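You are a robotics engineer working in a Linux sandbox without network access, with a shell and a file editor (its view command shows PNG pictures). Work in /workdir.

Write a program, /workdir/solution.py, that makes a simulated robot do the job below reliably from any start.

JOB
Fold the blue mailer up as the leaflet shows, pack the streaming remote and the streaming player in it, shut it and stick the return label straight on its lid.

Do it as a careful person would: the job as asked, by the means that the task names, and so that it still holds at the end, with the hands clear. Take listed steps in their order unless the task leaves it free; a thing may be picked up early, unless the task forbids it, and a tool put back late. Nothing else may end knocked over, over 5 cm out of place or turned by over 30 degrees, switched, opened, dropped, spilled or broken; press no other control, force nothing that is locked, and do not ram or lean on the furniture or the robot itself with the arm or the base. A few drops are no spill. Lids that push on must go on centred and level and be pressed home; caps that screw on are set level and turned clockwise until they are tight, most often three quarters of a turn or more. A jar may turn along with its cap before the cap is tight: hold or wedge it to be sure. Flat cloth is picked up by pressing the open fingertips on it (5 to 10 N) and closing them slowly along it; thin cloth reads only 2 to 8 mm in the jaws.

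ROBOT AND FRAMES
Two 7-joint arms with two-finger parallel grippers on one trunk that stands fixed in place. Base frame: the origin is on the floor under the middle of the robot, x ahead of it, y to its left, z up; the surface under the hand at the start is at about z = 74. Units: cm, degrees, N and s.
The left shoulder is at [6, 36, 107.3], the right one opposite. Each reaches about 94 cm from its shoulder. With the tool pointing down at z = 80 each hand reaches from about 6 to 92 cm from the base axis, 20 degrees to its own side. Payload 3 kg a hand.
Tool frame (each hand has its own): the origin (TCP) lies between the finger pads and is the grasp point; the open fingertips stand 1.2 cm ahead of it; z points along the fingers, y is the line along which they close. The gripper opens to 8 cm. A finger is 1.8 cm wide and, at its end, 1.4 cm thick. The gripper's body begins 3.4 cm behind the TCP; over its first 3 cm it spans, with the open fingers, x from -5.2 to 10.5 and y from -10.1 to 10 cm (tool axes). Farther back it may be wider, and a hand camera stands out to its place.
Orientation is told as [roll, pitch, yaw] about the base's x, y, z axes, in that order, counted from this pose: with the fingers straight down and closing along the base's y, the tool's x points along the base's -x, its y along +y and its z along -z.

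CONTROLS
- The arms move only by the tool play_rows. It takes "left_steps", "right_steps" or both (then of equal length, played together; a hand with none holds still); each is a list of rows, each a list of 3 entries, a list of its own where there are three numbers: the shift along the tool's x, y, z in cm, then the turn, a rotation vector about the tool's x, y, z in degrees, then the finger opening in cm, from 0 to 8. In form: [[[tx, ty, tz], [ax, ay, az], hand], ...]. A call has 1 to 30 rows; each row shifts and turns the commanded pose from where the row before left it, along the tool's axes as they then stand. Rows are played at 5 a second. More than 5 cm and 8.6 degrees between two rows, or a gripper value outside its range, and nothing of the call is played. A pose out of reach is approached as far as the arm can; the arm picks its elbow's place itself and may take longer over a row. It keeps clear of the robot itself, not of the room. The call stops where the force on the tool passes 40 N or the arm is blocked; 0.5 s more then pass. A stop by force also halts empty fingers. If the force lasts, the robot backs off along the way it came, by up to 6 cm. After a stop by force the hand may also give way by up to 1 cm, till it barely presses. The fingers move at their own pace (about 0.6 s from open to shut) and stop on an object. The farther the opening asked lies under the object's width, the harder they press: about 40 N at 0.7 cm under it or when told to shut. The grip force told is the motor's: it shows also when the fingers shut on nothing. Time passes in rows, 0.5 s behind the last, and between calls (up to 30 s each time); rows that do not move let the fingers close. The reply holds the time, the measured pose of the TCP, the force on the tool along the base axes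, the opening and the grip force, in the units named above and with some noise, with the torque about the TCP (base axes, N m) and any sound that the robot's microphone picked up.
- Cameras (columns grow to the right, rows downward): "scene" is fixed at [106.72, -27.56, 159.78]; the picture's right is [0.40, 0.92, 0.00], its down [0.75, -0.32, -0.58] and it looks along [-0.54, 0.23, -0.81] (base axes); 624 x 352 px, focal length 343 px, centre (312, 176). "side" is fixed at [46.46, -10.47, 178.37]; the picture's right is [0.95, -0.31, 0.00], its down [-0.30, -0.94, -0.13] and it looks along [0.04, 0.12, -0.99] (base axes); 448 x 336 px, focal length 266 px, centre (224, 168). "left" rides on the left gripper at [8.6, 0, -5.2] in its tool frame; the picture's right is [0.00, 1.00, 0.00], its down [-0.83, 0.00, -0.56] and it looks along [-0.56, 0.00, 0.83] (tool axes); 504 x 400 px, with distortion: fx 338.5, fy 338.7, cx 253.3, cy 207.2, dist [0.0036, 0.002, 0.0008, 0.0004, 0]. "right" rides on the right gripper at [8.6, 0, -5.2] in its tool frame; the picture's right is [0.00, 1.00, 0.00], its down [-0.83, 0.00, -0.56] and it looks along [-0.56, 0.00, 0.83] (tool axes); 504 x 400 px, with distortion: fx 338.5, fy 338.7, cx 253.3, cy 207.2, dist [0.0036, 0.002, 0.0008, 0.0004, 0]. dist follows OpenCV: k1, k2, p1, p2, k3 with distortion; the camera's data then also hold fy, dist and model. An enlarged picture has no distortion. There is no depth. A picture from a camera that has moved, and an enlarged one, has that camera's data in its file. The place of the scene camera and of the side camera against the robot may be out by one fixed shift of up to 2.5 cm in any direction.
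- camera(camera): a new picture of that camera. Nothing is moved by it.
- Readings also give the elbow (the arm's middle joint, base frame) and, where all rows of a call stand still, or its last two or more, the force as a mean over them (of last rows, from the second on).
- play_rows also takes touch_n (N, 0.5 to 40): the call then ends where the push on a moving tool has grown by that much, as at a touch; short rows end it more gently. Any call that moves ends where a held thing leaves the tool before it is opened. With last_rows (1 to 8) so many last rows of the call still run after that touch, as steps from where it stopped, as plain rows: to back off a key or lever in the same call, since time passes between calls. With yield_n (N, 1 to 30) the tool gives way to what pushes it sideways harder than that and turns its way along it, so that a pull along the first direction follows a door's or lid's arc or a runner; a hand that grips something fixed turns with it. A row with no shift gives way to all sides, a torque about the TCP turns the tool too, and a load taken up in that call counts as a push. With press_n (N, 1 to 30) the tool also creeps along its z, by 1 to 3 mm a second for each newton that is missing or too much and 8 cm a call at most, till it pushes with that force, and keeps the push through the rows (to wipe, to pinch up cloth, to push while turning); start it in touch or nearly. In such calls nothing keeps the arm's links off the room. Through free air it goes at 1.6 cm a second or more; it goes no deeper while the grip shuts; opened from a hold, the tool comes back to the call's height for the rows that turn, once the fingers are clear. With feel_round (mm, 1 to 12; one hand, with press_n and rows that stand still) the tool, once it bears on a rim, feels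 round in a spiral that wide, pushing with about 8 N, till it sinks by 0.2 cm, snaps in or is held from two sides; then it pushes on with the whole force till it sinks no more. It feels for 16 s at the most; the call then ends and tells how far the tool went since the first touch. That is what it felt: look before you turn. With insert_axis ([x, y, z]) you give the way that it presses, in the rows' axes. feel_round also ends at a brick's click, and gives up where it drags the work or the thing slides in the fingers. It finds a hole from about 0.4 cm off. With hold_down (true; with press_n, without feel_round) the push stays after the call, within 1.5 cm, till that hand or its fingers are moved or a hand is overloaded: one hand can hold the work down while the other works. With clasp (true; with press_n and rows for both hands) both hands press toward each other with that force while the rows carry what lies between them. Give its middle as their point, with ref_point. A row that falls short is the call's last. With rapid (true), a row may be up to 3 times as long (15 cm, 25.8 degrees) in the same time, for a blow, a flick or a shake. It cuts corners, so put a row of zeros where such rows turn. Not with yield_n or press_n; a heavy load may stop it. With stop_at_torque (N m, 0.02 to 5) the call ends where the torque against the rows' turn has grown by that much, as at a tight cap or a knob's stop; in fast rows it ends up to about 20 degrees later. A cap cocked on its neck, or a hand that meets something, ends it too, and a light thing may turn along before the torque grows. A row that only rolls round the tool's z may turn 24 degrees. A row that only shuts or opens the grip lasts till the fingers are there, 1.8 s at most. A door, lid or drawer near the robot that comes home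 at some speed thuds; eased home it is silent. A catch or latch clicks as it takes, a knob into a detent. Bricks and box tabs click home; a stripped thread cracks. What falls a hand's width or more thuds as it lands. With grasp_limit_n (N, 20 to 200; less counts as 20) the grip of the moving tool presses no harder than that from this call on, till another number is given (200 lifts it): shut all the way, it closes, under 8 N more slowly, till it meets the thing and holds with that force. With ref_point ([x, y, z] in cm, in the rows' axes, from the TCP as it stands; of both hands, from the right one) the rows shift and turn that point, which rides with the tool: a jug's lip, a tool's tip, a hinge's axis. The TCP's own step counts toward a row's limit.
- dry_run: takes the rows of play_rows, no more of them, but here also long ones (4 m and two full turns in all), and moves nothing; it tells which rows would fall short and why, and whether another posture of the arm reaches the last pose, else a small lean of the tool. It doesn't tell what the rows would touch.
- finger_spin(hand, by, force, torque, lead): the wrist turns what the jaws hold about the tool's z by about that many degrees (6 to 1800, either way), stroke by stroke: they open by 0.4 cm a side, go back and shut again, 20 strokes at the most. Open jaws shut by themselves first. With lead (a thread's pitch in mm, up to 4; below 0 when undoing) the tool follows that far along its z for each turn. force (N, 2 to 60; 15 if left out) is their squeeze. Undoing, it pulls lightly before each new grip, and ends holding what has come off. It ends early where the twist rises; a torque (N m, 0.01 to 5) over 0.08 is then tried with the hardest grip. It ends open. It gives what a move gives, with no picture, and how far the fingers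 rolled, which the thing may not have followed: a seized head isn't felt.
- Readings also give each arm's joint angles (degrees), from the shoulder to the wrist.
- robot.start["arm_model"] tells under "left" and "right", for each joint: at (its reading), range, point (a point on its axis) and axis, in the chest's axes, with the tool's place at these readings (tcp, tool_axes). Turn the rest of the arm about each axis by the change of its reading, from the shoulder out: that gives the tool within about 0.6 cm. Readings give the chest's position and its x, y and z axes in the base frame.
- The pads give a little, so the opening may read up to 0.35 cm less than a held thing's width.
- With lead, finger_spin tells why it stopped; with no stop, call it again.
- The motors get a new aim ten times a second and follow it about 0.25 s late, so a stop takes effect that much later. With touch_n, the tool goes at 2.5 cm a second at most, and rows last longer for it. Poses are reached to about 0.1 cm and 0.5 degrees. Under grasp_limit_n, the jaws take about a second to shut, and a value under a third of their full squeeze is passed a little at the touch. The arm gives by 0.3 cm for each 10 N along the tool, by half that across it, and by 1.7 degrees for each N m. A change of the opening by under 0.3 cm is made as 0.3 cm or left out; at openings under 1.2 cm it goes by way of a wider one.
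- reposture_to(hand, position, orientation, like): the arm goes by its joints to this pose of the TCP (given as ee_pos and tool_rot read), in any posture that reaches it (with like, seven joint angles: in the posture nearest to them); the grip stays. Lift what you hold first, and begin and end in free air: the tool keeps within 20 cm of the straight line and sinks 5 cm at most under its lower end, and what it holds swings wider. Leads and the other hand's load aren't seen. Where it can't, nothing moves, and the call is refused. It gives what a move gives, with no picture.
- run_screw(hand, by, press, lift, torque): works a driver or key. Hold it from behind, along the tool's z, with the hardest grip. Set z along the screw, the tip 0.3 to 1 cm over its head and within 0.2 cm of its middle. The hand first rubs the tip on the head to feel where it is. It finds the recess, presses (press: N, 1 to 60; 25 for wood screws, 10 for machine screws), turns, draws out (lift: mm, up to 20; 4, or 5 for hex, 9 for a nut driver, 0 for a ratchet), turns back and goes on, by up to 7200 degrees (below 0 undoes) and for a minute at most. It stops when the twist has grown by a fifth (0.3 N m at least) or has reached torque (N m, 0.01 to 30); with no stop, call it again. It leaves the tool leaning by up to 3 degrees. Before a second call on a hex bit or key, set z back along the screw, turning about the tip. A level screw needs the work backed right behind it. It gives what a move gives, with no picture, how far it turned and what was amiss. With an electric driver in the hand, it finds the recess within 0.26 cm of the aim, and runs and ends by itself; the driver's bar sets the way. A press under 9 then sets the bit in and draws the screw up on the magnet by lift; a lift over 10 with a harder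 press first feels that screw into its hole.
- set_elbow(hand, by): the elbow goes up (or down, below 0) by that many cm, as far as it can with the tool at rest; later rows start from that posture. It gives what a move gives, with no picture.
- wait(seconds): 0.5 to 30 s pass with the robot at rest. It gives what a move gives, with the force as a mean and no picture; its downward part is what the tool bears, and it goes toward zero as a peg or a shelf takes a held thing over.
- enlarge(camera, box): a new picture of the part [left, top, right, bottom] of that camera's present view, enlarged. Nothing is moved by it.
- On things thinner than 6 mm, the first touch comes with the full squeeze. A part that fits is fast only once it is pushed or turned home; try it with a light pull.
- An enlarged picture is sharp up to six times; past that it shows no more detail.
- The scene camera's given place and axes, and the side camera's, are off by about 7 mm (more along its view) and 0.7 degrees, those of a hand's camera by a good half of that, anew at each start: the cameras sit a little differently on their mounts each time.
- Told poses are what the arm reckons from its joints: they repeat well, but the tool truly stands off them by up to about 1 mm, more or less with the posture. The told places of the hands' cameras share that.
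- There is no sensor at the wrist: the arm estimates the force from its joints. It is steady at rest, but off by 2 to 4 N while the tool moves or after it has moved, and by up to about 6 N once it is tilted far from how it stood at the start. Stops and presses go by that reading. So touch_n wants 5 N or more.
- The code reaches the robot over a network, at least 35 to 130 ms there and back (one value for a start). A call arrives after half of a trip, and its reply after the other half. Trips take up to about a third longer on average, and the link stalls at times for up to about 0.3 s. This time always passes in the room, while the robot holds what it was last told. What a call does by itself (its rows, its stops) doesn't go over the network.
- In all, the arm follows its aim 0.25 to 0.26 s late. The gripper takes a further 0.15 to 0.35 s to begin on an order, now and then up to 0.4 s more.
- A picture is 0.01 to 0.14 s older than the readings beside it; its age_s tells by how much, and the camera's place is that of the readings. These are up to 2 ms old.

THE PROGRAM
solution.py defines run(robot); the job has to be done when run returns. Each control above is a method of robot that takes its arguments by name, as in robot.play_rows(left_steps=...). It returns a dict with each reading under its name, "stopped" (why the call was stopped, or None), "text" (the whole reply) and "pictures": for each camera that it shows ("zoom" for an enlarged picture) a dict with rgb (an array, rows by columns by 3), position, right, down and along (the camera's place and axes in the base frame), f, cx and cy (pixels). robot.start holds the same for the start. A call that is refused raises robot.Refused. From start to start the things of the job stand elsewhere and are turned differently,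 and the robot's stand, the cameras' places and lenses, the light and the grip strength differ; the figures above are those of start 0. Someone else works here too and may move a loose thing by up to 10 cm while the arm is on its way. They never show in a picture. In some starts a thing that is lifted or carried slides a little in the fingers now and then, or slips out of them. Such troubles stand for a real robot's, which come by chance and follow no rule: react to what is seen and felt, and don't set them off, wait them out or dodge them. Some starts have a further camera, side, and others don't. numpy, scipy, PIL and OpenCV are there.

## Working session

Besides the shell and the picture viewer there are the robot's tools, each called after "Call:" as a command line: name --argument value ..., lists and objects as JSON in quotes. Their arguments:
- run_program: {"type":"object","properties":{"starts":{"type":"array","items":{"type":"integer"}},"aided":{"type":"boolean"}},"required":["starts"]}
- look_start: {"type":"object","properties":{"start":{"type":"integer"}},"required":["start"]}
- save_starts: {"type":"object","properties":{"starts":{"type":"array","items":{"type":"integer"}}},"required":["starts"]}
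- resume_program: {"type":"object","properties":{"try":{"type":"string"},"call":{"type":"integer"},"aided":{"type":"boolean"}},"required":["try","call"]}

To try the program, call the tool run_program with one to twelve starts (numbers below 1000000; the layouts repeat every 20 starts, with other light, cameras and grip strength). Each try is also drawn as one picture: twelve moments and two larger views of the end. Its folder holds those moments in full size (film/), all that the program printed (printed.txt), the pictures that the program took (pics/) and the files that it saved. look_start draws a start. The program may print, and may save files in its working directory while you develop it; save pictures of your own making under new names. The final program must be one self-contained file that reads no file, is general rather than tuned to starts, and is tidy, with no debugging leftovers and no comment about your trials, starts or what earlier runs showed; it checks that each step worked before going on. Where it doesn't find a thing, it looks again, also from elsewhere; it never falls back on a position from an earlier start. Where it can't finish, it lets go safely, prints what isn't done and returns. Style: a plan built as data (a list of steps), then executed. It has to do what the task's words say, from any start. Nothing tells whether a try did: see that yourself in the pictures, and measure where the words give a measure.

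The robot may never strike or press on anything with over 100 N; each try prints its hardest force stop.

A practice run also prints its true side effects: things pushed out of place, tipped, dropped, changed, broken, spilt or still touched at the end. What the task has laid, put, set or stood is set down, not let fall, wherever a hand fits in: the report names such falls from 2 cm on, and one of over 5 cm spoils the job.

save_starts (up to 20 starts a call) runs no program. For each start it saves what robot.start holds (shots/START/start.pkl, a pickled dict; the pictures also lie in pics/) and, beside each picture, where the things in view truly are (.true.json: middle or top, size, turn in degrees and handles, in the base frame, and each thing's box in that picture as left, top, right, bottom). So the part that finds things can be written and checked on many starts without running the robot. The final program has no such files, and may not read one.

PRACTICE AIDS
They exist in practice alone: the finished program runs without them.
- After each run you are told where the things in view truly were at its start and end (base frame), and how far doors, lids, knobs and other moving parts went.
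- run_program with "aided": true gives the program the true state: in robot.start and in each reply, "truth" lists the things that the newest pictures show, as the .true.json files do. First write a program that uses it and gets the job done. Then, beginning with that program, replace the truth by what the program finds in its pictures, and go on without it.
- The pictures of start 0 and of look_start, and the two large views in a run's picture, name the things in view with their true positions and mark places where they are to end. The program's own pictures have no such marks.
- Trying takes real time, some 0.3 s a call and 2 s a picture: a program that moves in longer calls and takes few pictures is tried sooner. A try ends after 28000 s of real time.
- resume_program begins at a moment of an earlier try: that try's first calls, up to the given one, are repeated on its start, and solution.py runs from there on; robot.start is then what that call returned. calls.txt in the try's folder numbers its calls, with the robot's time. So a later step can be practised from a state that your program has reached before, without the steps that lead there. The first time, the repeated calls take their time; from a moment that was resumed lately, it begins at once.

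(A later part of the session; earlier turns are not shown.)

```bash
cd /workdir && wc -l src/*.py && cat src/a_core.py
```

```text
  212 src/a_core.py
  205 src/b_eyes.py
  150 src/c_things.py
  576 src/d_steps.py
  119 src/e_pack.py
   92 src/f_plan.py
   92 src/z_dev.py
 1446 total
import re
from collections import namedtuple

import numpy as np
import cv2
from scipy.spatial.transform import Rotation

cv2.setNumThreads(1)

HANDS = ('left', 'right')
SIDE = {'left': 1, 'right': -1}
HAND = {1: 'left', -1: 'right'}
X, Y, Z = np.eye(3)
DOWN = np.diag([-1.0, 1.0, -1.0])
TIP = 1.2           # fingertips ahead of the TCP
TABLE = 74.0


class Trouble(Exception):
    """A step did not come out as it should."""


def vec(*a):
    return np.array(a, float)


def cs(deg):
    return np.cos(np.radians(deg)), np.sin(np.radians(deg))


def rot(axis, deg):
    axis = np.asarray(axis, float)
    return Rotation.from_rotvec(axis / np.linalg.norm(axis) * np.radians(deg)).as_matrix()


def ori(yaw=0.0, lean=0.0, to=0.0):
    """Fingers down, turned by yaw; then the body leaned by `lean` toward the azimuth `to`."""
    c, s = cs(to)
    return rot([-s, c, 0], lean) @ rot(Z, yaw) @ DOWN


def wrap(deg, middle=0.0, period=360.0):
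    return (deg - middle + period / 2) % period - period / 2 + middle


class Frame:
    """A place and a turn about the vertical."""

    def __init__(self, origin, yaw):
        self.o, self.yaw, self.M = np.array(origin, float), float(yaw), rot(Z, yaw)

    def point(self, p):
        return self.o + np.asarray(p, float) @ self.M.T

    def local(self, p):
        return (np.asarray(p, float) - self.o) @ self.M

    def pose(self, tip, R, grip):
        return self.point(tip), self.M @ R, grip

    def sub(self, origin, yaw):
        return Frame(self.point(origin), self.yaw + yaw)


def at(place, R, grip, part):
    """The pose that puts `part` (tool axes, from between the fingertips) at `place`."""
    return np.asarray(place, float) - R @ np.asarray(part, float), R, grip


def shifted(pose, by, grip=None):
    return pose[0] + np.asarray(by, float), pose[1], pose[2] if grip is None else grip


def tcp(pose):
    return pose[0] - TIP * pose[1][:, 2]


def row(a, b):
    """The row that takes a hand from one pose to the next."""
    spin = Rotation.from_matrix(a[1].T @ b[1]).as_rotvec(degrees=True)
    return [((tcp(b) - tcp(a)) @ a[1]).round(5).tolist(), spin.round(5).tolist(), float(np.clip(b[2], 0, 8))]


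def reading(reply, h):
    """The pose of a hand as the robot tells it."""
    R = Rotation.from_euler('xyz', reply[h + '_tool_rot'], degrees=True).as_matrix() @ DOWN
    return np.array(reply[h + '_ee_pos']) + TIP * R[:, 2], R, float(np.clip(reply[h + '_gripper_width'], 0, 8))


# Out of the way, with the hand's camera looking at the work from the side.
PARK = {h: (vec(50, 36 * s, 111), ori(-90 * s, 16, 90 * s), 8.0) for h, s in SIDE.items()}


class Arms:
    """Both arms. A pose is (point between the fingertips, tool axes, opening) in the base frame."""

    def __init__(self, robot):
        self.robot, self.reply, self.clicks = robot, robot.start, 0
        self.pose = {h: self.measured(h) for h in HANDS}

    def measured(self, h):
        return reading(self.reply, h)

    def width(self, h):
        return self.reply[h + '_gripper_width']

    def force(self, h):
        return np.array(self.reply[h + '_contact_force'])

    def resync(self, h):
        self.pose[h] = self.measured(h)[:2] + (self.pose[h][2],)

    def split(self, paths, step, turn):
        """The poses of each path, one for each row, with all hands in step."""
        paths = {h: [p] if isinstance(p, tuple) else list(p) for h, p in paths.items()}
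        poses = {h: [self.pose[h]] for h in paths}
        for k in range(max(map(len, paths.values()))):
            legs = {h: (poses[h][-1], path[min(k, len(path) - 1)]) for h, path in paths.items()}
            spins = {h: Rotation.from_matrix(a[1].T @ b[1]).as_rotvec() for h, (a, b) in legs.items()}
            n = int(np.ceil(max(max(np.linalg.norm(tcp(b) - tcp(a)) / step, np.degrees(np.linalg.norm(spins[h])) / turn, 1)
                                for h, (a, b) in legs.items())))
            for h, ((p, R, g), (q, _, opening)) in legs.items():
                poses[h] += [(p + (q - p) * f, R @ Rotation.from_rotvec(spins[h] * f).as_matrix(), g + (opening - g) * f)
                             for f in np.arange(1, n + 1) / n]
        return {h: path[1:] for h, path in poses.items()}

    def play(self, paths, step=3.0, turn=8.0, rest=0, again=0, **options):
        """Take each hand through its poses, going on `again` times after a stop. Returns why it stopped for good, or None."""
        poses = {h: path + path[-1:] * rest for h, path in self.split(paths, step, turn).items()}
        while all(poses.values()):
            rows = {h + '_steps': [row(a, b) for a, b in zip([self.pose[h]] + path, path[:30])] for h, path in poses.items()}
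            self.reply = self.robot.play_rows(**rows, **options)
            self.clicks += self.reply['text'].partition('heard:')[2].split('\n')[0].count('click')
            short = re.search(r'out of reach.*short by ([\d.]+) cm.*', self.reply['text'])
            stopped = self.reply['stopped'] or short and short[0]
            found = re.search(r'row (\d+)', stopped or '')
            done = int(found[1]) - 1 if found else 30
            for h, path in poses.items():
                self.pose[h], poses[h] = path[:done + bool(found)][-1], path[done:]
            if stopped:
                for h in poses:
                    self.resync(h)
                again -= 0.1 if 'held thing' in stopped or short and float(short[1]) < 1 else 1
                if not found or again <= -1:
                    return stopped
                if short:
                    poses = {h: path[1:] for h, path in poses.items()}
                if all(poses.values()):
                    poses = {h: lead + poses[h][1:] for h, lead in self.split({h: p[0] for h, p in poses.items()}, 0.3, 2.0).items()}
        return None

    def both(self, paths, **options):
        """A move that has to run to its end."""
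        stopped = self.play(paths, **options)
        if stopped:
            raise Trouble(stopped)

    def move(self, h, path, **options):
        self.both({h: path}, **options)

    def settle(self, h, path, **options):
        """A move that ends in free air, where the measured place is taken as the commanded one."""
        self.move(h, path, rest=2, **options)
        self.pose[h] = (self.measured(h)[0],) + self.pose[h][1:]

    def grip(self, h, opening, **options):
        self.move(h, self.pose[h][:2] + (opening,), rest=2, **options)

    def rise(self, h, height):
        p, R, g = self.pose[h]
        if p[2] < height - 0.5:
            self.play({h: (vec(p[0], p[1], height), R, g)}, step=4.0, again=2)

    def swing(self, h, goal, like):
        """Go by the joints, into the posture nearest to `like`."""
        angles = Rotation.from_matrix(goal[1] @ DOWN).as_euler('xyz', degrees=True)
        self.reply = self.robot.reposture_to(hand=h, position=tcp(goal).tolist(), orientation=angles.tolist(), like=list(like))
        self.resync(h)
        self.settle(h, goal)

    def parked(self, h):
        return np.linalg.norm(self.pose[h][0] - PARK[h][0]) < 1

    def park(self, h, height):
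        """Up to `height`, then by the joints to the side, which also leaves the wrist unflipped."""
        if not self.parked(h):
            self.rise(h, height)
            self.swing(h, PARK[h], (0, -20, -6, 133, 15, 69, -101))

    @staticmethod
    def heading(h, R):
        """The tool's yaw, counted within the range that this wrist turns through."""
        x, y, z, w = Rotation.from_matrix(R @ DOWN).as_quat()
        return wrap(np.degrees(2 * np.arctan2(z, w)), -105.0 * SIDE[h])

    def travel(self, h, goal, height):
        """Up to `height`, across while turning the way the wrist allows, and down to the goal."""
        self.rise(h, height)
        if abs(self.reply[h + '_joint angles'][4]) > 100:
            height = max(height, TABLE + 26)
            self.park(h, height)
        top, R, g = self.pose[h]
        q, S, opening = goal
        over = vec(q[0], q[1], max(q[2], height))
        a, b = self.heading(h, R), self.heading(h, S)
        lean = [Rotation.from_matrix(T @ ori(yaw).T).as_rotvec() for T, yaw in ((R, a), (S, b))]
        n = int(abs(b - a) // 45) + 1
        path = []
        for f in np.arange(1, n + 1) / n:
            tilt = Rotation.from_rotvec(lean[0] + (lean[1] - lean[0]) * f).as_matrix()
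            path.append((top + (over - top) * f, tilt @ ori(a + (b - a) * f), opening))
        self.settle(h, path + [goal], step=4.0)
```

View /workdir/v/a.png

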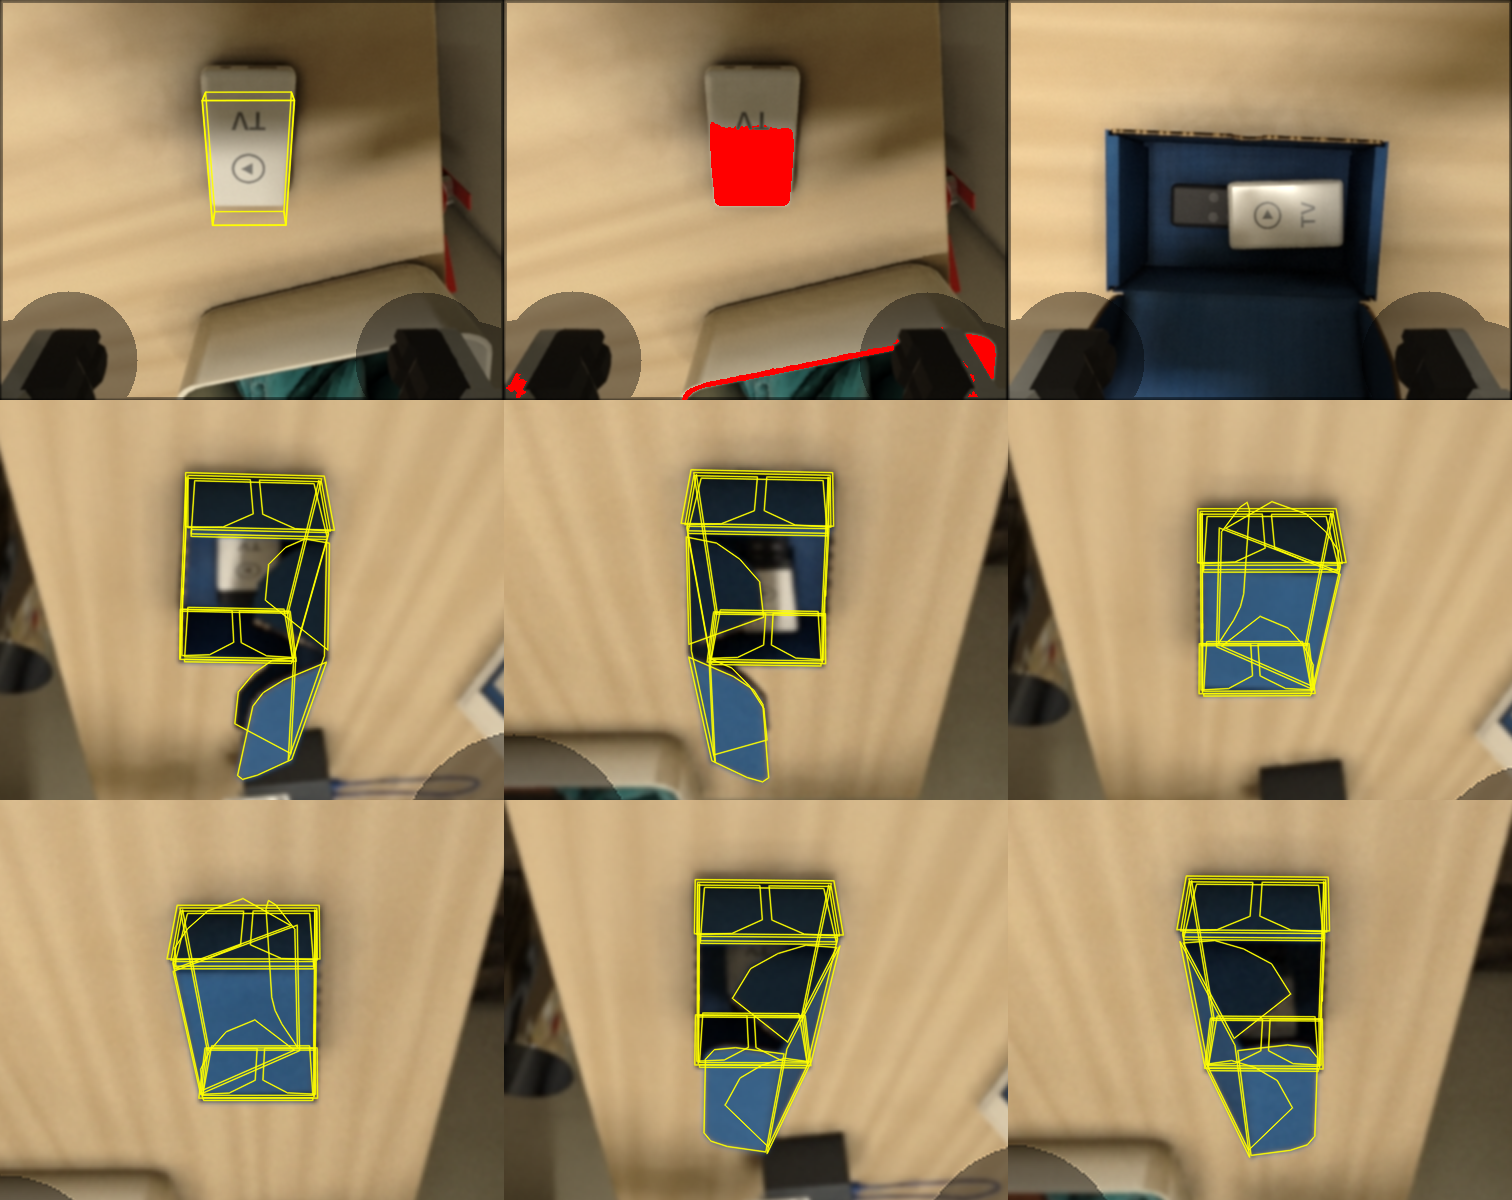

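```bash
cd /workdir && cat src/b_eyes.py src/c_things.py
```

```text
# ---------------------------------------------------------------- seeing

LENS, LENS_AXIS = vec(8.6, 0, -6.4), vec(-0.56, 0, 0.83)       # a hand's camera, from between its fingertips
HAND_BALLS = [(0, y, -7.5, 4.3) for y in (-7.5, -4, 0, 4, 7.5)] + [(8.8, 0, -7.5, 3), (5, 0, -9.5, 2.2), (0, 0, -13, 7.5), (0, 0, -20, 7.5)]


def arm_balls(reply, h, fingers_only):
    """Balls (x, y, z, radius) that cover an arm."""
    tip, R, opening = reading(reply, h)
    balls = [(0, s * (opening / 2 + y), z, r) for s in (1, -1) for y, z, r in ((0.7, -0.8, 1.5), (1, -2.2, 1.7), (1.2, -3.8, 2))]
    balls = [(*(tip + R @ b[:3]), b[3]) for b in balls + ([] if fingers_only else HAND_BALLS)]
    if not fingers_only:
        elbow, wrist = np.array(reply[h + '_elbow']), tip - 22 * R[:, 2]
        joints = (wrist, elbow, vec(6, 36 * SIDE[h], 107), vec(6, 36 * SIDE[h], TABLE))
        balls += [(*p, 11.5) for a, b in zip(joints, joints[1:]) for p in np.linspace(a, b, 8)]
    return np.array(balls)


class View:
    """A picture, its camera, and which part of it no arm can be hiding."""

    def __init__(self, name, picture, reply, mount):
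        self.name, self.mount = name, mount
        self.place = np.array(picture['position'])
        self.axes = np.array([picture[k] for k in ('right', 'down', 'along')])
        self.f, self.centre = vec(picture['f'], picture.get('fy', picture['f'])), vec(picture['cx'], picture['cy']) - 0.5
        K = np.array([[self.f[0], 0, self.centre[0]], [0, self.f[1], self.centre[1]], [0, 0, 1]])
        rgb = cv2.undistort(np.ascontiguousarray(picture['rgb']), K, np.array(picture.get('dist', [0] * 5), float))
        rgb = cv2.GaussianBlur(rgb.astype(np.float32), (0, 0), 0.8)
        r, g, b = np.moveaxis(rgb, -1, 0)
        warm = np.clip(r - b, 0, None) * (r > g) * (g > b) * (b > 0.45 * r)
        self.rgb = rgb / np.median(rgb[warm >= 0.7 * np.percentile(warm, 95)], axis=0)       # the table's wood becomes (1, 1, 1)
        self.free = np.zeros(rgb.shape[:2], np.uint8)
        self.free[3:-3, 3:-3] = 1
        for h in HANDS:
            balls = arm_balls(reply, h, h == name)
            for (x, y), depth, r in zip(self.project(balls[:, :3]), self.local(balls[:, :3])[:, 2], balls[:, 3]):
                if depth > r:
                    slant = np.hypot(1, np.linalg.norm((vec(x, y) - self.centre) / self.f))
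                    cv2.circle(self.free, (int(x), int(y)), int(self.f[0] * r * min(slant, 1.5) / depth), 0, -1)

    def camera(self):
        """The camera's place and axes, corrected for how it sits on its mount."""
        error = self.mount[self.name]
        return self.place + error[:3] @ self.axes, cv2.Rodrigues(np.radians(error[3:]))[0] @ self.axes

    def local(self, points):
        place, axes = self.camera()
        return (points - place) @ axes.T

    def project(self, points):
        p = self.local(points)
        return self.centre + self.f * p[..., :2] / np.maximum(p[..., 2:], 1.0)

    def sample(self, image, pixels):
        pixels = pixels.astype(np.float32)
        return cv2.remap(image, pixels[..., 0], pixels[..., 1], cv2.INTER_LINEAR)

    def scale(self, point):
        """Pixels to a centimetre at that point."""
        return self.f[0] / np.linalg.norm(point - self.place)


def cover(shape, outlines):
    """A mask of the polygons, which are given in pixels."""
    mask = np.zeros(shape, np.uint8)
    for outline in outlines:
        cv2.fillPoly(mask, [np.rint(outline * 16).astype(np.int32)], 1, shift=4)
    return mask


def is_warm(rgb):
    """The colours of table and floor, which can only lie behind a thing."""
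    return rgb[..., 2] < 1.35 * rgb[..., 0]


class Fit:
    """Matches a shape to pictures. The shape turns a state and an eye's place into polygons."""

    def __init__(self, shape, views, mask, signal):
        self.shape, self.views = shape, views
        self.signals = [signal(v.rgb) for v in views]
        self.masks = [mask(v.rgb) for v in views]
        self.bare = [is_warm(v.rgb) & ~m for v, m in zip(views, self.masks)]

    @staticmethod
    def outlines(view, faces):
        return np.split(view.project(np.vstack(faces)), np.cumsum([len(f) for f in faces])[:-1])

    def shading(self, view, state, size, zoom):
        """A small picture of how light the faces should be: light from above leaves the upright ones dark."""
        faces, picture = self.shape(state, view.place), np.zeros(size, np.float32)
        a, b, c = np.array([face[:3] for face in faces]).transpose(1, 0, 2)
        normal, middle = np.cross(b - a, c - b), np.array([face.sum(0) / len(face) for face in faces])
        upward = normal[:, 2] / np.linalg.norm(normal, axis=1) * np.sign(np.sum(normal * (view.place - a), axis=1))
        tones, outlines = np.interp(upward, (0, 0.25, 1), (0.36, 0.6, 1)), self.outlines(view, faces)
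        for k in np.argsort(2 * middle[:, 2] - np.linalg.norm(middle - view.place, axis=1)):
            cv2.fillPoly(picture, [np.rint(outlines[k] * (16 * zoom)).astype(np.int32)], tones[k], shift=4)
        return picture

    def scorer(self, state):
        """A function of the state: the area (cm², summed over the views) that the shape covers rightly, less what it covers wrongly."""
        middle, layers = vec(state['x'], state['y'], TABLE), []
        for view, mask, bare in zip(self.views, self.masks, self.bare):
            zoom = min(1.0, 3.5 / view.scale(middle))
            area, tone = view.free / (zoom * view.scale(middle)) ** 2, view.rgb[..., 2]
            full = np.dstack([np.select([mask, bare], [1, -1], -0.3) * area, mask * area, tone / np.percentile(np.append(tone[mask], 1), 85)])
            small = cv2.warpAffine(full.astype(np.float32), np.diag([zoom, zoom, 1])[:2], tuple(int(n * zoom) for n in mask.shape[::-1]))
            layers.append((view, zoom, *cv2.split(small)))

        def score(s):
            total = 0.0
            for view, zoom, vote, weight, tone in layers:
                shading = self.shading(view, s, vote.shape, zoom)
                on = np.flatnonzero(shading)
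                total += vote.take(on).sum() - weight.take(on) @ np.clip(2.5 * np.abs(shading.take(on) - tone.take(on)) - 0.3, 0, 0.8)
            return total

        return score

    def misfit(self, state):
        """The largest area (cm²) in any view where the picture and the shape disagree, in and close around the shape."""
        areas = []
        for view, mask, bare in zip(self.views, self.masks, self.bare):
            scale, shape = view.scale(vec(state['x'], state['y'], TABLE)), cover(mask.shape, self.outlines(view, self.shape(state, view.place)))
            near = cv2.distanceTransform(1 - shape, cv2.DIST_L2, 3) < 3 * scale
            patch = cv2.connectedComponents(mask.astype(np.uint8))[1]
            joined = mask & np.isin(patch, patch[shape > 0])
            wrong = (np.where(shape, bare, joined) & near & (view.free > 0)).astype(np.uint8)
            areas.append(cv2.morphologyEx(wrong, cv2.MORPH_OPEN, np.ones((int(0.9 * scale),) * 2, np.uint8)).sum() / scale ** 2)
        return max(areas)

    def search(self, state, spread, rounds=(1.0, 1.0, 0.5, 0.25, 0.12)):
        """Rough fit: try each value in turn over its spread, in ever finer steps."""
        score, guess = self.scorer(state), state

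        def worth(s):
            return score(s) - sum(((s[k] - guess[k]) / spread[k]) ** 2 for k in spread)

        best = worth(state)
        for fine in rounds:
            for key, width in spread.items():
                for trial in [{**state, key: state[key] + d * width * fine / 4} for d in (-4, -3, -2, -1, 1, 2, 3, 4)]:
                    value = worth(trial)
                    if value > best:
                        best, state = value, trial
        return state

    def edges(self, k, state, reach):
        """Points along the silhouette (as weights on the corners), their normals, and where the picture has its edge."""
        view = self.views[k]
        outlines = self.outlines(view, self.shape(state, view.place))
        scale, first, rows = view.scale(vec(state['x'], state['y'], TABLE)), 0, []
        for outline in outlines:
            side = np.roll(outline, -1, 0) - outline
            outward = np.sign(np.sum(outline[:, 0] * side[:, 1] - outline[:, 1] * side[:, 0]))
            for i, length in enumerate(np.linalg.norm(side, axis=1)):
                n = int(min(length / (0.5 * scale), 60))
                rows += [(first + i, first + (i + 1) % len(side), (j + 0.5) / n, *(outward * vec(side[i, 1], -side[i, 0]) / length)) for j in range(n)]
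            first += len(side)
        rows, corners = np.array(rows).reshape(-1, 5), np.vstack(outlines)
        a, b, f, normal = rows[:, 0].astype(int), rows[:, 1].astype(int), rows[:, 2:3], rows[:, 3:]
        points = corners[a] * (1 - f) + corners[b] * f
        offsets = np.arange(-int(reach * scale) - 3, int(reach * scale) + 4)
        lines = points[:, None] + normal[:, None] * offsets[:, None]
        covered = view.sample(cover(view.free.shape, outlines), lines)
        keep = ~covered[:, offsets >= 2].any(1) & view.sample(view.free, lines).all(1)
        profile = view.sample(self.signals[k], lines)
        drop = profile[:, :-2] - profile[:, 2:]
        peak = np.argmax(drop[:, 1:-1] * (1 - 0.4 * np.abs(offsets[2:-2]) / offsets[-1]), axis=1) + 1
        left, mid, right = (drop[np.arange(len(peak)), peak + d] for d in (-1, 0, 1))
        keep &= (mid > 0.06) & (mid >= left) & (mid >= right)
        found = offsets[peak + 1] + 0.5 * (left - right) / np.minimum(left - 2 * mid + right, -1e-5)
        return [x[keep] for x in (a, b, f, normal / scale, points + normal * found[:, None])]

    def refine(self, state, spread, mounts=(), reaches=(0.8, 0.8, 0.5, 0.5, 0.3, 0.3)):
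        """Fine fit on the edges; the mounts of the named cameras are fitted along. Also returns how many edge points agree."""
        keys, mount = list(spread), self.views[0].mount
        sigma = np.concatenate([[spread[k] for k in keys]] + [[0.5] * 3 + [0.6] * 3] * len(mounts))
        prior = np.concatenate([[state[k] for k in keys], np.zeros(6 * len(mounts))])
        x = np.concatenate([prior[:len(keys)]] + [mount[c] for c in mounts])

        def unpack(x):
            mount.update(zip(mounts, x[len(keys):].reshape(-1, 6)))
            return {**state, **dict(zip(keys, x))}

        def misses(x):
            s, out = unpack(x), []
            for view, (a, b, f, normal, target) in zip(self.views, edges):
                corners = view.project(np.vstack(self.shape(s, view.place)))
                out.append(np.sum((corners[a] * (1 - f) + corners[b] * f - target) * normal, axis=1))
            return np.concatenate(out)

        for reach in reaches:
            edges = [self.edges(k, unpack(x), reach) for k in range(len(self.views))]
            miss = misses(x)
            J = np.array([misses(x + step) - miss for step in np.eye(len(x)) * 0.01]).T * 100
            move = np.zeros(len(x))
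            for _ in range(5):
                weight = 1 / (1 + ((miss + J @ move) / (reach / 3)) ** 2) ** 2 / 0.2 ** 2
                move = -np.linalg.solve(J.T * weight @ J + np.diag(sigma ** -2.0), J.T @ (weight * miss) + (x - prior) / sigma ** 2)
            x = x + move
        return unpack(x), int(np.sum(np.abs(misses(x)) < 0.15))


# ---------------------------------------------------------------- the things

def both_sides(*half):
    return list(half) + [(u, -v) for u, v in half[::-1]]


FRONT, BACK, SIDE_FOLD = -5.41, 5.39, 9.33
EAR = [(5.7, 9), (11.1, 9), (10.95, 11.65), (9.5, 14.03), (5.7, 14.03)]
# Each panel: its parent, a point on its crease, the way it lies from there, and its outline in the flat blank.
PANELS = {
    'front': (None, (FRONT, 0), (-1, 0), both_sides((FRONT, 9), (-11.31, 9), (-11.31, 1.15), (-10.35, 0.7))),
    'back': (None, (BACK, 0), (1, 0), both_sides((BACK, 9), (11.3, 9))),
    'lid': ('back', (11.3, 0), (1, 0), both_sides((11.3, 8.3), (21.77, 8.3))),
    'tuck': ('lid', (21.77, 0), (1, 0), both_sides((21.77, 7.8), (25.1, 7.8), (26.55, 7.2), (27.16, 5.8))),
}
for _s in (1, -1):
    for _name, _parent, _v, _outline in (
            ('outer', None, SIDE_FOLD, [(-5.6, SIDE_FOLD), (5.6, SIDE_FOLD), (5.6, 15.24), (-5.6, 15.24)]),
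            ('top', ('outer', _s), 15.24, [(-5.15, 15.24), (5.15, 15.24), (5.15, 15.9), (-5.15, 15.9)]),
            ('inner', ('top', _s), 15.9, [(-5.15, 15.9), (5.15, 15.9), (4.85, 21.7), (-4.85, 21.7)]),
            ('front ear', 'front', 9, [(-u, v) for u, v in EAR]),
            ('back ear', 'back', 9, EAR),
            ('wing', 'lid', 8.2, [(11.6, 8.2), (12.35, 10.4), (14.05, 12), (16.3, 13.25), (19.45, 13.25), (21.27, 8.2)])):
        PANELS[_name, _s] = _parent, (0, _v * _s), (0, _s), [(u, v * _s) for u, v in _outline]
FLAT = dict.fromkeys([*PANELS, 'tilt'], 0.0)        # the creases' angles, and how far the floor has rocked up about its back
CARD = {name: np.array([(u, v, 0) for u, v in panel[3]]) for name, panel in PANELS.items()}
CARD[None] = np.array([(u, v, 0) for u, v in both_sides((FRONT, SIDE_FOLD), (BACK, SIDE_FOLD))])


def turn_about(axis, deg):
    return cv2.Rodrigues(np.asarray(axis, float) * np.radians(deg))[0]


def panel_frames(state):
    """For each panel, the turn and the shift that take it from the flat blank to its place."""
    R, rock, heel = turn_about(Z, state['yaw']), turn_about(Y, state['tilt']), vec(BACK, 0, 0)
    frames = {None: (R @ rock, vec(state['x'], state['y'], TABLE + 0.15) + R @ (heel - rock @ heel))}
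    for name, (parent, crease, (du, dv), _) in PANELS.items():
        (R, t), fold, crease = frames[parent], turn_about((dv, -du, 0), state[name]), vec(*crease, 0)
        frames[name] = R @ fold, t + R @ (crease - fold @ crease)
    return frames


def mailer_faces(state, eye):
    """The faces of the card that are turned toward the eye."""
    return [CARD[name] @ R.T + t + 0.15 * np.sign((eye - t) @ R[:, 2]) * R[:, 2] for name, (R, t) in panel_frames(state).items()]


def height(state):
    return max(face[:, 2].max() for face in mailer_faces(state, Z))


def is_blue(rgb):
    r, g, b = np.moveaxis(rgb, -1, 0)
    return cv2.dilate(((b > 2.3 * r + 0.05) & (b > 1.55 * g)).astype(np.uint8), np.ones((3, 3), np.uint8)) > 0


def is_white(rgb):
    r, g, b = np.moveaxis(rgb, -1, 0)
    return (b > 1.2 * r) & (r > 0.5)


def is_black(rgb):
    r, g, b = np.moveaxis(rgb, -1, 0)
    return ((r < 0.25) | (r < 0.55) & (b > 1.15 * r)) & ~is_blue(rgb)


# How a thing shows: which pixels may belong to it, and a signal that drops at its outline.
BLUE = is_blue, lambda rgb: rgb[..., 2] - 1.4 * rgb[..., 0]
WHITE = is_white, lambda rgb: 2 * (rgb[..., 2] - rgb[..., 0])
BLACK = is_black, lambda rgb: -rgb[..., 0]
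PAPER = lambda rgb: is_white(rgb) & (rgb[..., 0] > 0.68), lambda rgb: rgb[..., 2]


class Slab:
    """A flat, square-cornered thing; its x runs along its length."""

    def __init__(self, name, length, width, height, colour):
        self.name, self.length, self.width, self.height, self.colour = name, length, width, height, colour

    def corners(self, margin=0.0):
        return np.array([(1, 1, 0), (-1, 1, 0), (-1, -1, 0), (1, -1, 0)]) * (self.length / 2 + margin, self.width / 2 + margin, 0)

    def faces(self, state, eye):
        foot = Frame((state['x'], state['y'], state['z']), state['yaw']).point(self.corners())
        top = foot + self.height * Z
        return [top] + [np.array([foot[k - 1], foot[k], top[k], top[k - 1]]) for k in range(4) if self.height]


REMOTE = Slab('the remote', 13.2, 3.6, 1.6, BLACK)
PLAYER = Slab('the player', 8.8, 5.2, 1.7, WHITE)
LABEL = Slab('the label', 8.5, 6.0, 0.0, PAPER)
FEEDER = Slab('the feeder', 15.4, 12.0, 7.5, BLACK)      # with the label's free end; its middle lies 2.9 cm beyond the label's

PITCH = 0.25
GRID = np.stack(np.meshgrid(np.arange(15, 100, PITCH), np.arange(-70, 70, PITCH), indexing='ij'), -1)


def from_above(views, mask, z):
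    """On the grid at height z: the share of the views that show the mask's colour there, and where any view sees."""
    points, hits, looks = np.dstack([GRID, np.full(GRID.shape[:2], z)]), 0.0, 0.0
    for view in views:
        pixels = view.project(points)
        seen = view.sample(view.free, pixels) * (view.local(points)[..., 2] > 1)
        hits, looks = hits + seen * view.sample(mask(view.rgb).astype(np.float32), pixels), looks + seen
    return (hits / np.maximum(looks, 1)).astype(np.float32), looks > 0


def find_blank(views):
    """The rough state of the flat blank, or None."""
    share, _ = from_above(views, is_blue, TABLE + 0.3)
    n, patch, stats, _ = cv2.connectedComponentsWithStats((share > 0.4).astype(np.uint8))
    if n < 2 or stats[1:, 4].max() * PITCH ** 2 < 500:
        return None
    x, y = GRID[patch == 1 + stats[1:, 4].argmax()].mean(0)
    fit = Fit(mailer_faces, views, *BLUE)
    trials = [{**FLAT, 'x': x - 5.6 * cs(a)[0], 'y': y - 5.6 * cs(a)[1], 'yaw': float(a)} for a in range(-180, 180, 6)]
    return fit.search(max(trials, key=fit.scorer(trials[0])), {'x': 4, 'y': 4, 'yaw': 10})


def find_slab(views, slab, near, within):
    """The place of a thing that rests at the height of `near`, and `within` so many cm of it; or None."""
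    z, where = near[2], np.linalg.norm(GRID - near[:2], axis=-1) < within
    share, seen = from_above(views, slab.colour[0], z + 0.7 * slab.height)
    share = np.where(seen, cv2.morphologyEx(share, cv2.MORPH_CLOSE, np.ones((5, 5), np.uint8)), 0.5).astype(np.float32)
    best, half = (0.55, None), int((slab.length / 2 + 3) / PITCH)
    for yaw in range(-90, 90, 6):
        inner, gap, outer = (cover((2 * half + 1,) * 2, [(slab.corners(m) @ rot(Z, yaw).T)[:, 1::-1] / PITCH + half]) for m in (-0.2, 0.6, 1.8))
        match = cv2.filter2D(share, -1, inner / inner.sum() - (outer - gap) / (outer - gap).sum()) * where
        if match.max() > best[0]:
            x, y = GRID.reshape(-1, 2)[match.argmax()]
            best = match.max(), {'x': x, 'y': y, 'z': z, 'yaw': float(yaw)}
    if best[1] is None:
        return None
    state, _ = Fit(slab.faces, views, *slab.colour).refine(best[1], {'x': 1, 'y': 1, 'yaw': 8}, reaches=(0.5, 0.4, 0.3, 0.3))
    return Frame((state['x'], state['y'], z), state['yaw'])


def find_edge(views, middle, inward):
    """Where the table's top ends, within 15 cm of `middle`; `inward` is the way from the floor onto the top, along x or y."""
    red, seen = from_above(views, lambda rgb: np.minimum(rgb[..., 0], 0.8), TABLE)
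    axis = int(inward[1] != 0)
    lines = [GRID[:, 0, 0], GRID[0, :, 1]]
    near = np.ix_(np.abs(lines[0] - middle[0]) < (15, 11)[axis], np.abs(lines[1] - middle[1]) < (30, 15)[axis])
    red, seen, line = np.moveaxis(red[near], axis, 0), np.moveaxis(seen[near], axis, 0), lines[axis][near[axis].ravel()]
    rise = (inward[axis] * (red[2:] - red[:-2]) * (seen[2:] & seen[:-2])).mean(1)
    k = rise[1:-1].argmax() + 1
    return float(np.average(line[k:k + 3], weights=np.maximum(rise[k - 1:k + 2], 1e-6)))
```

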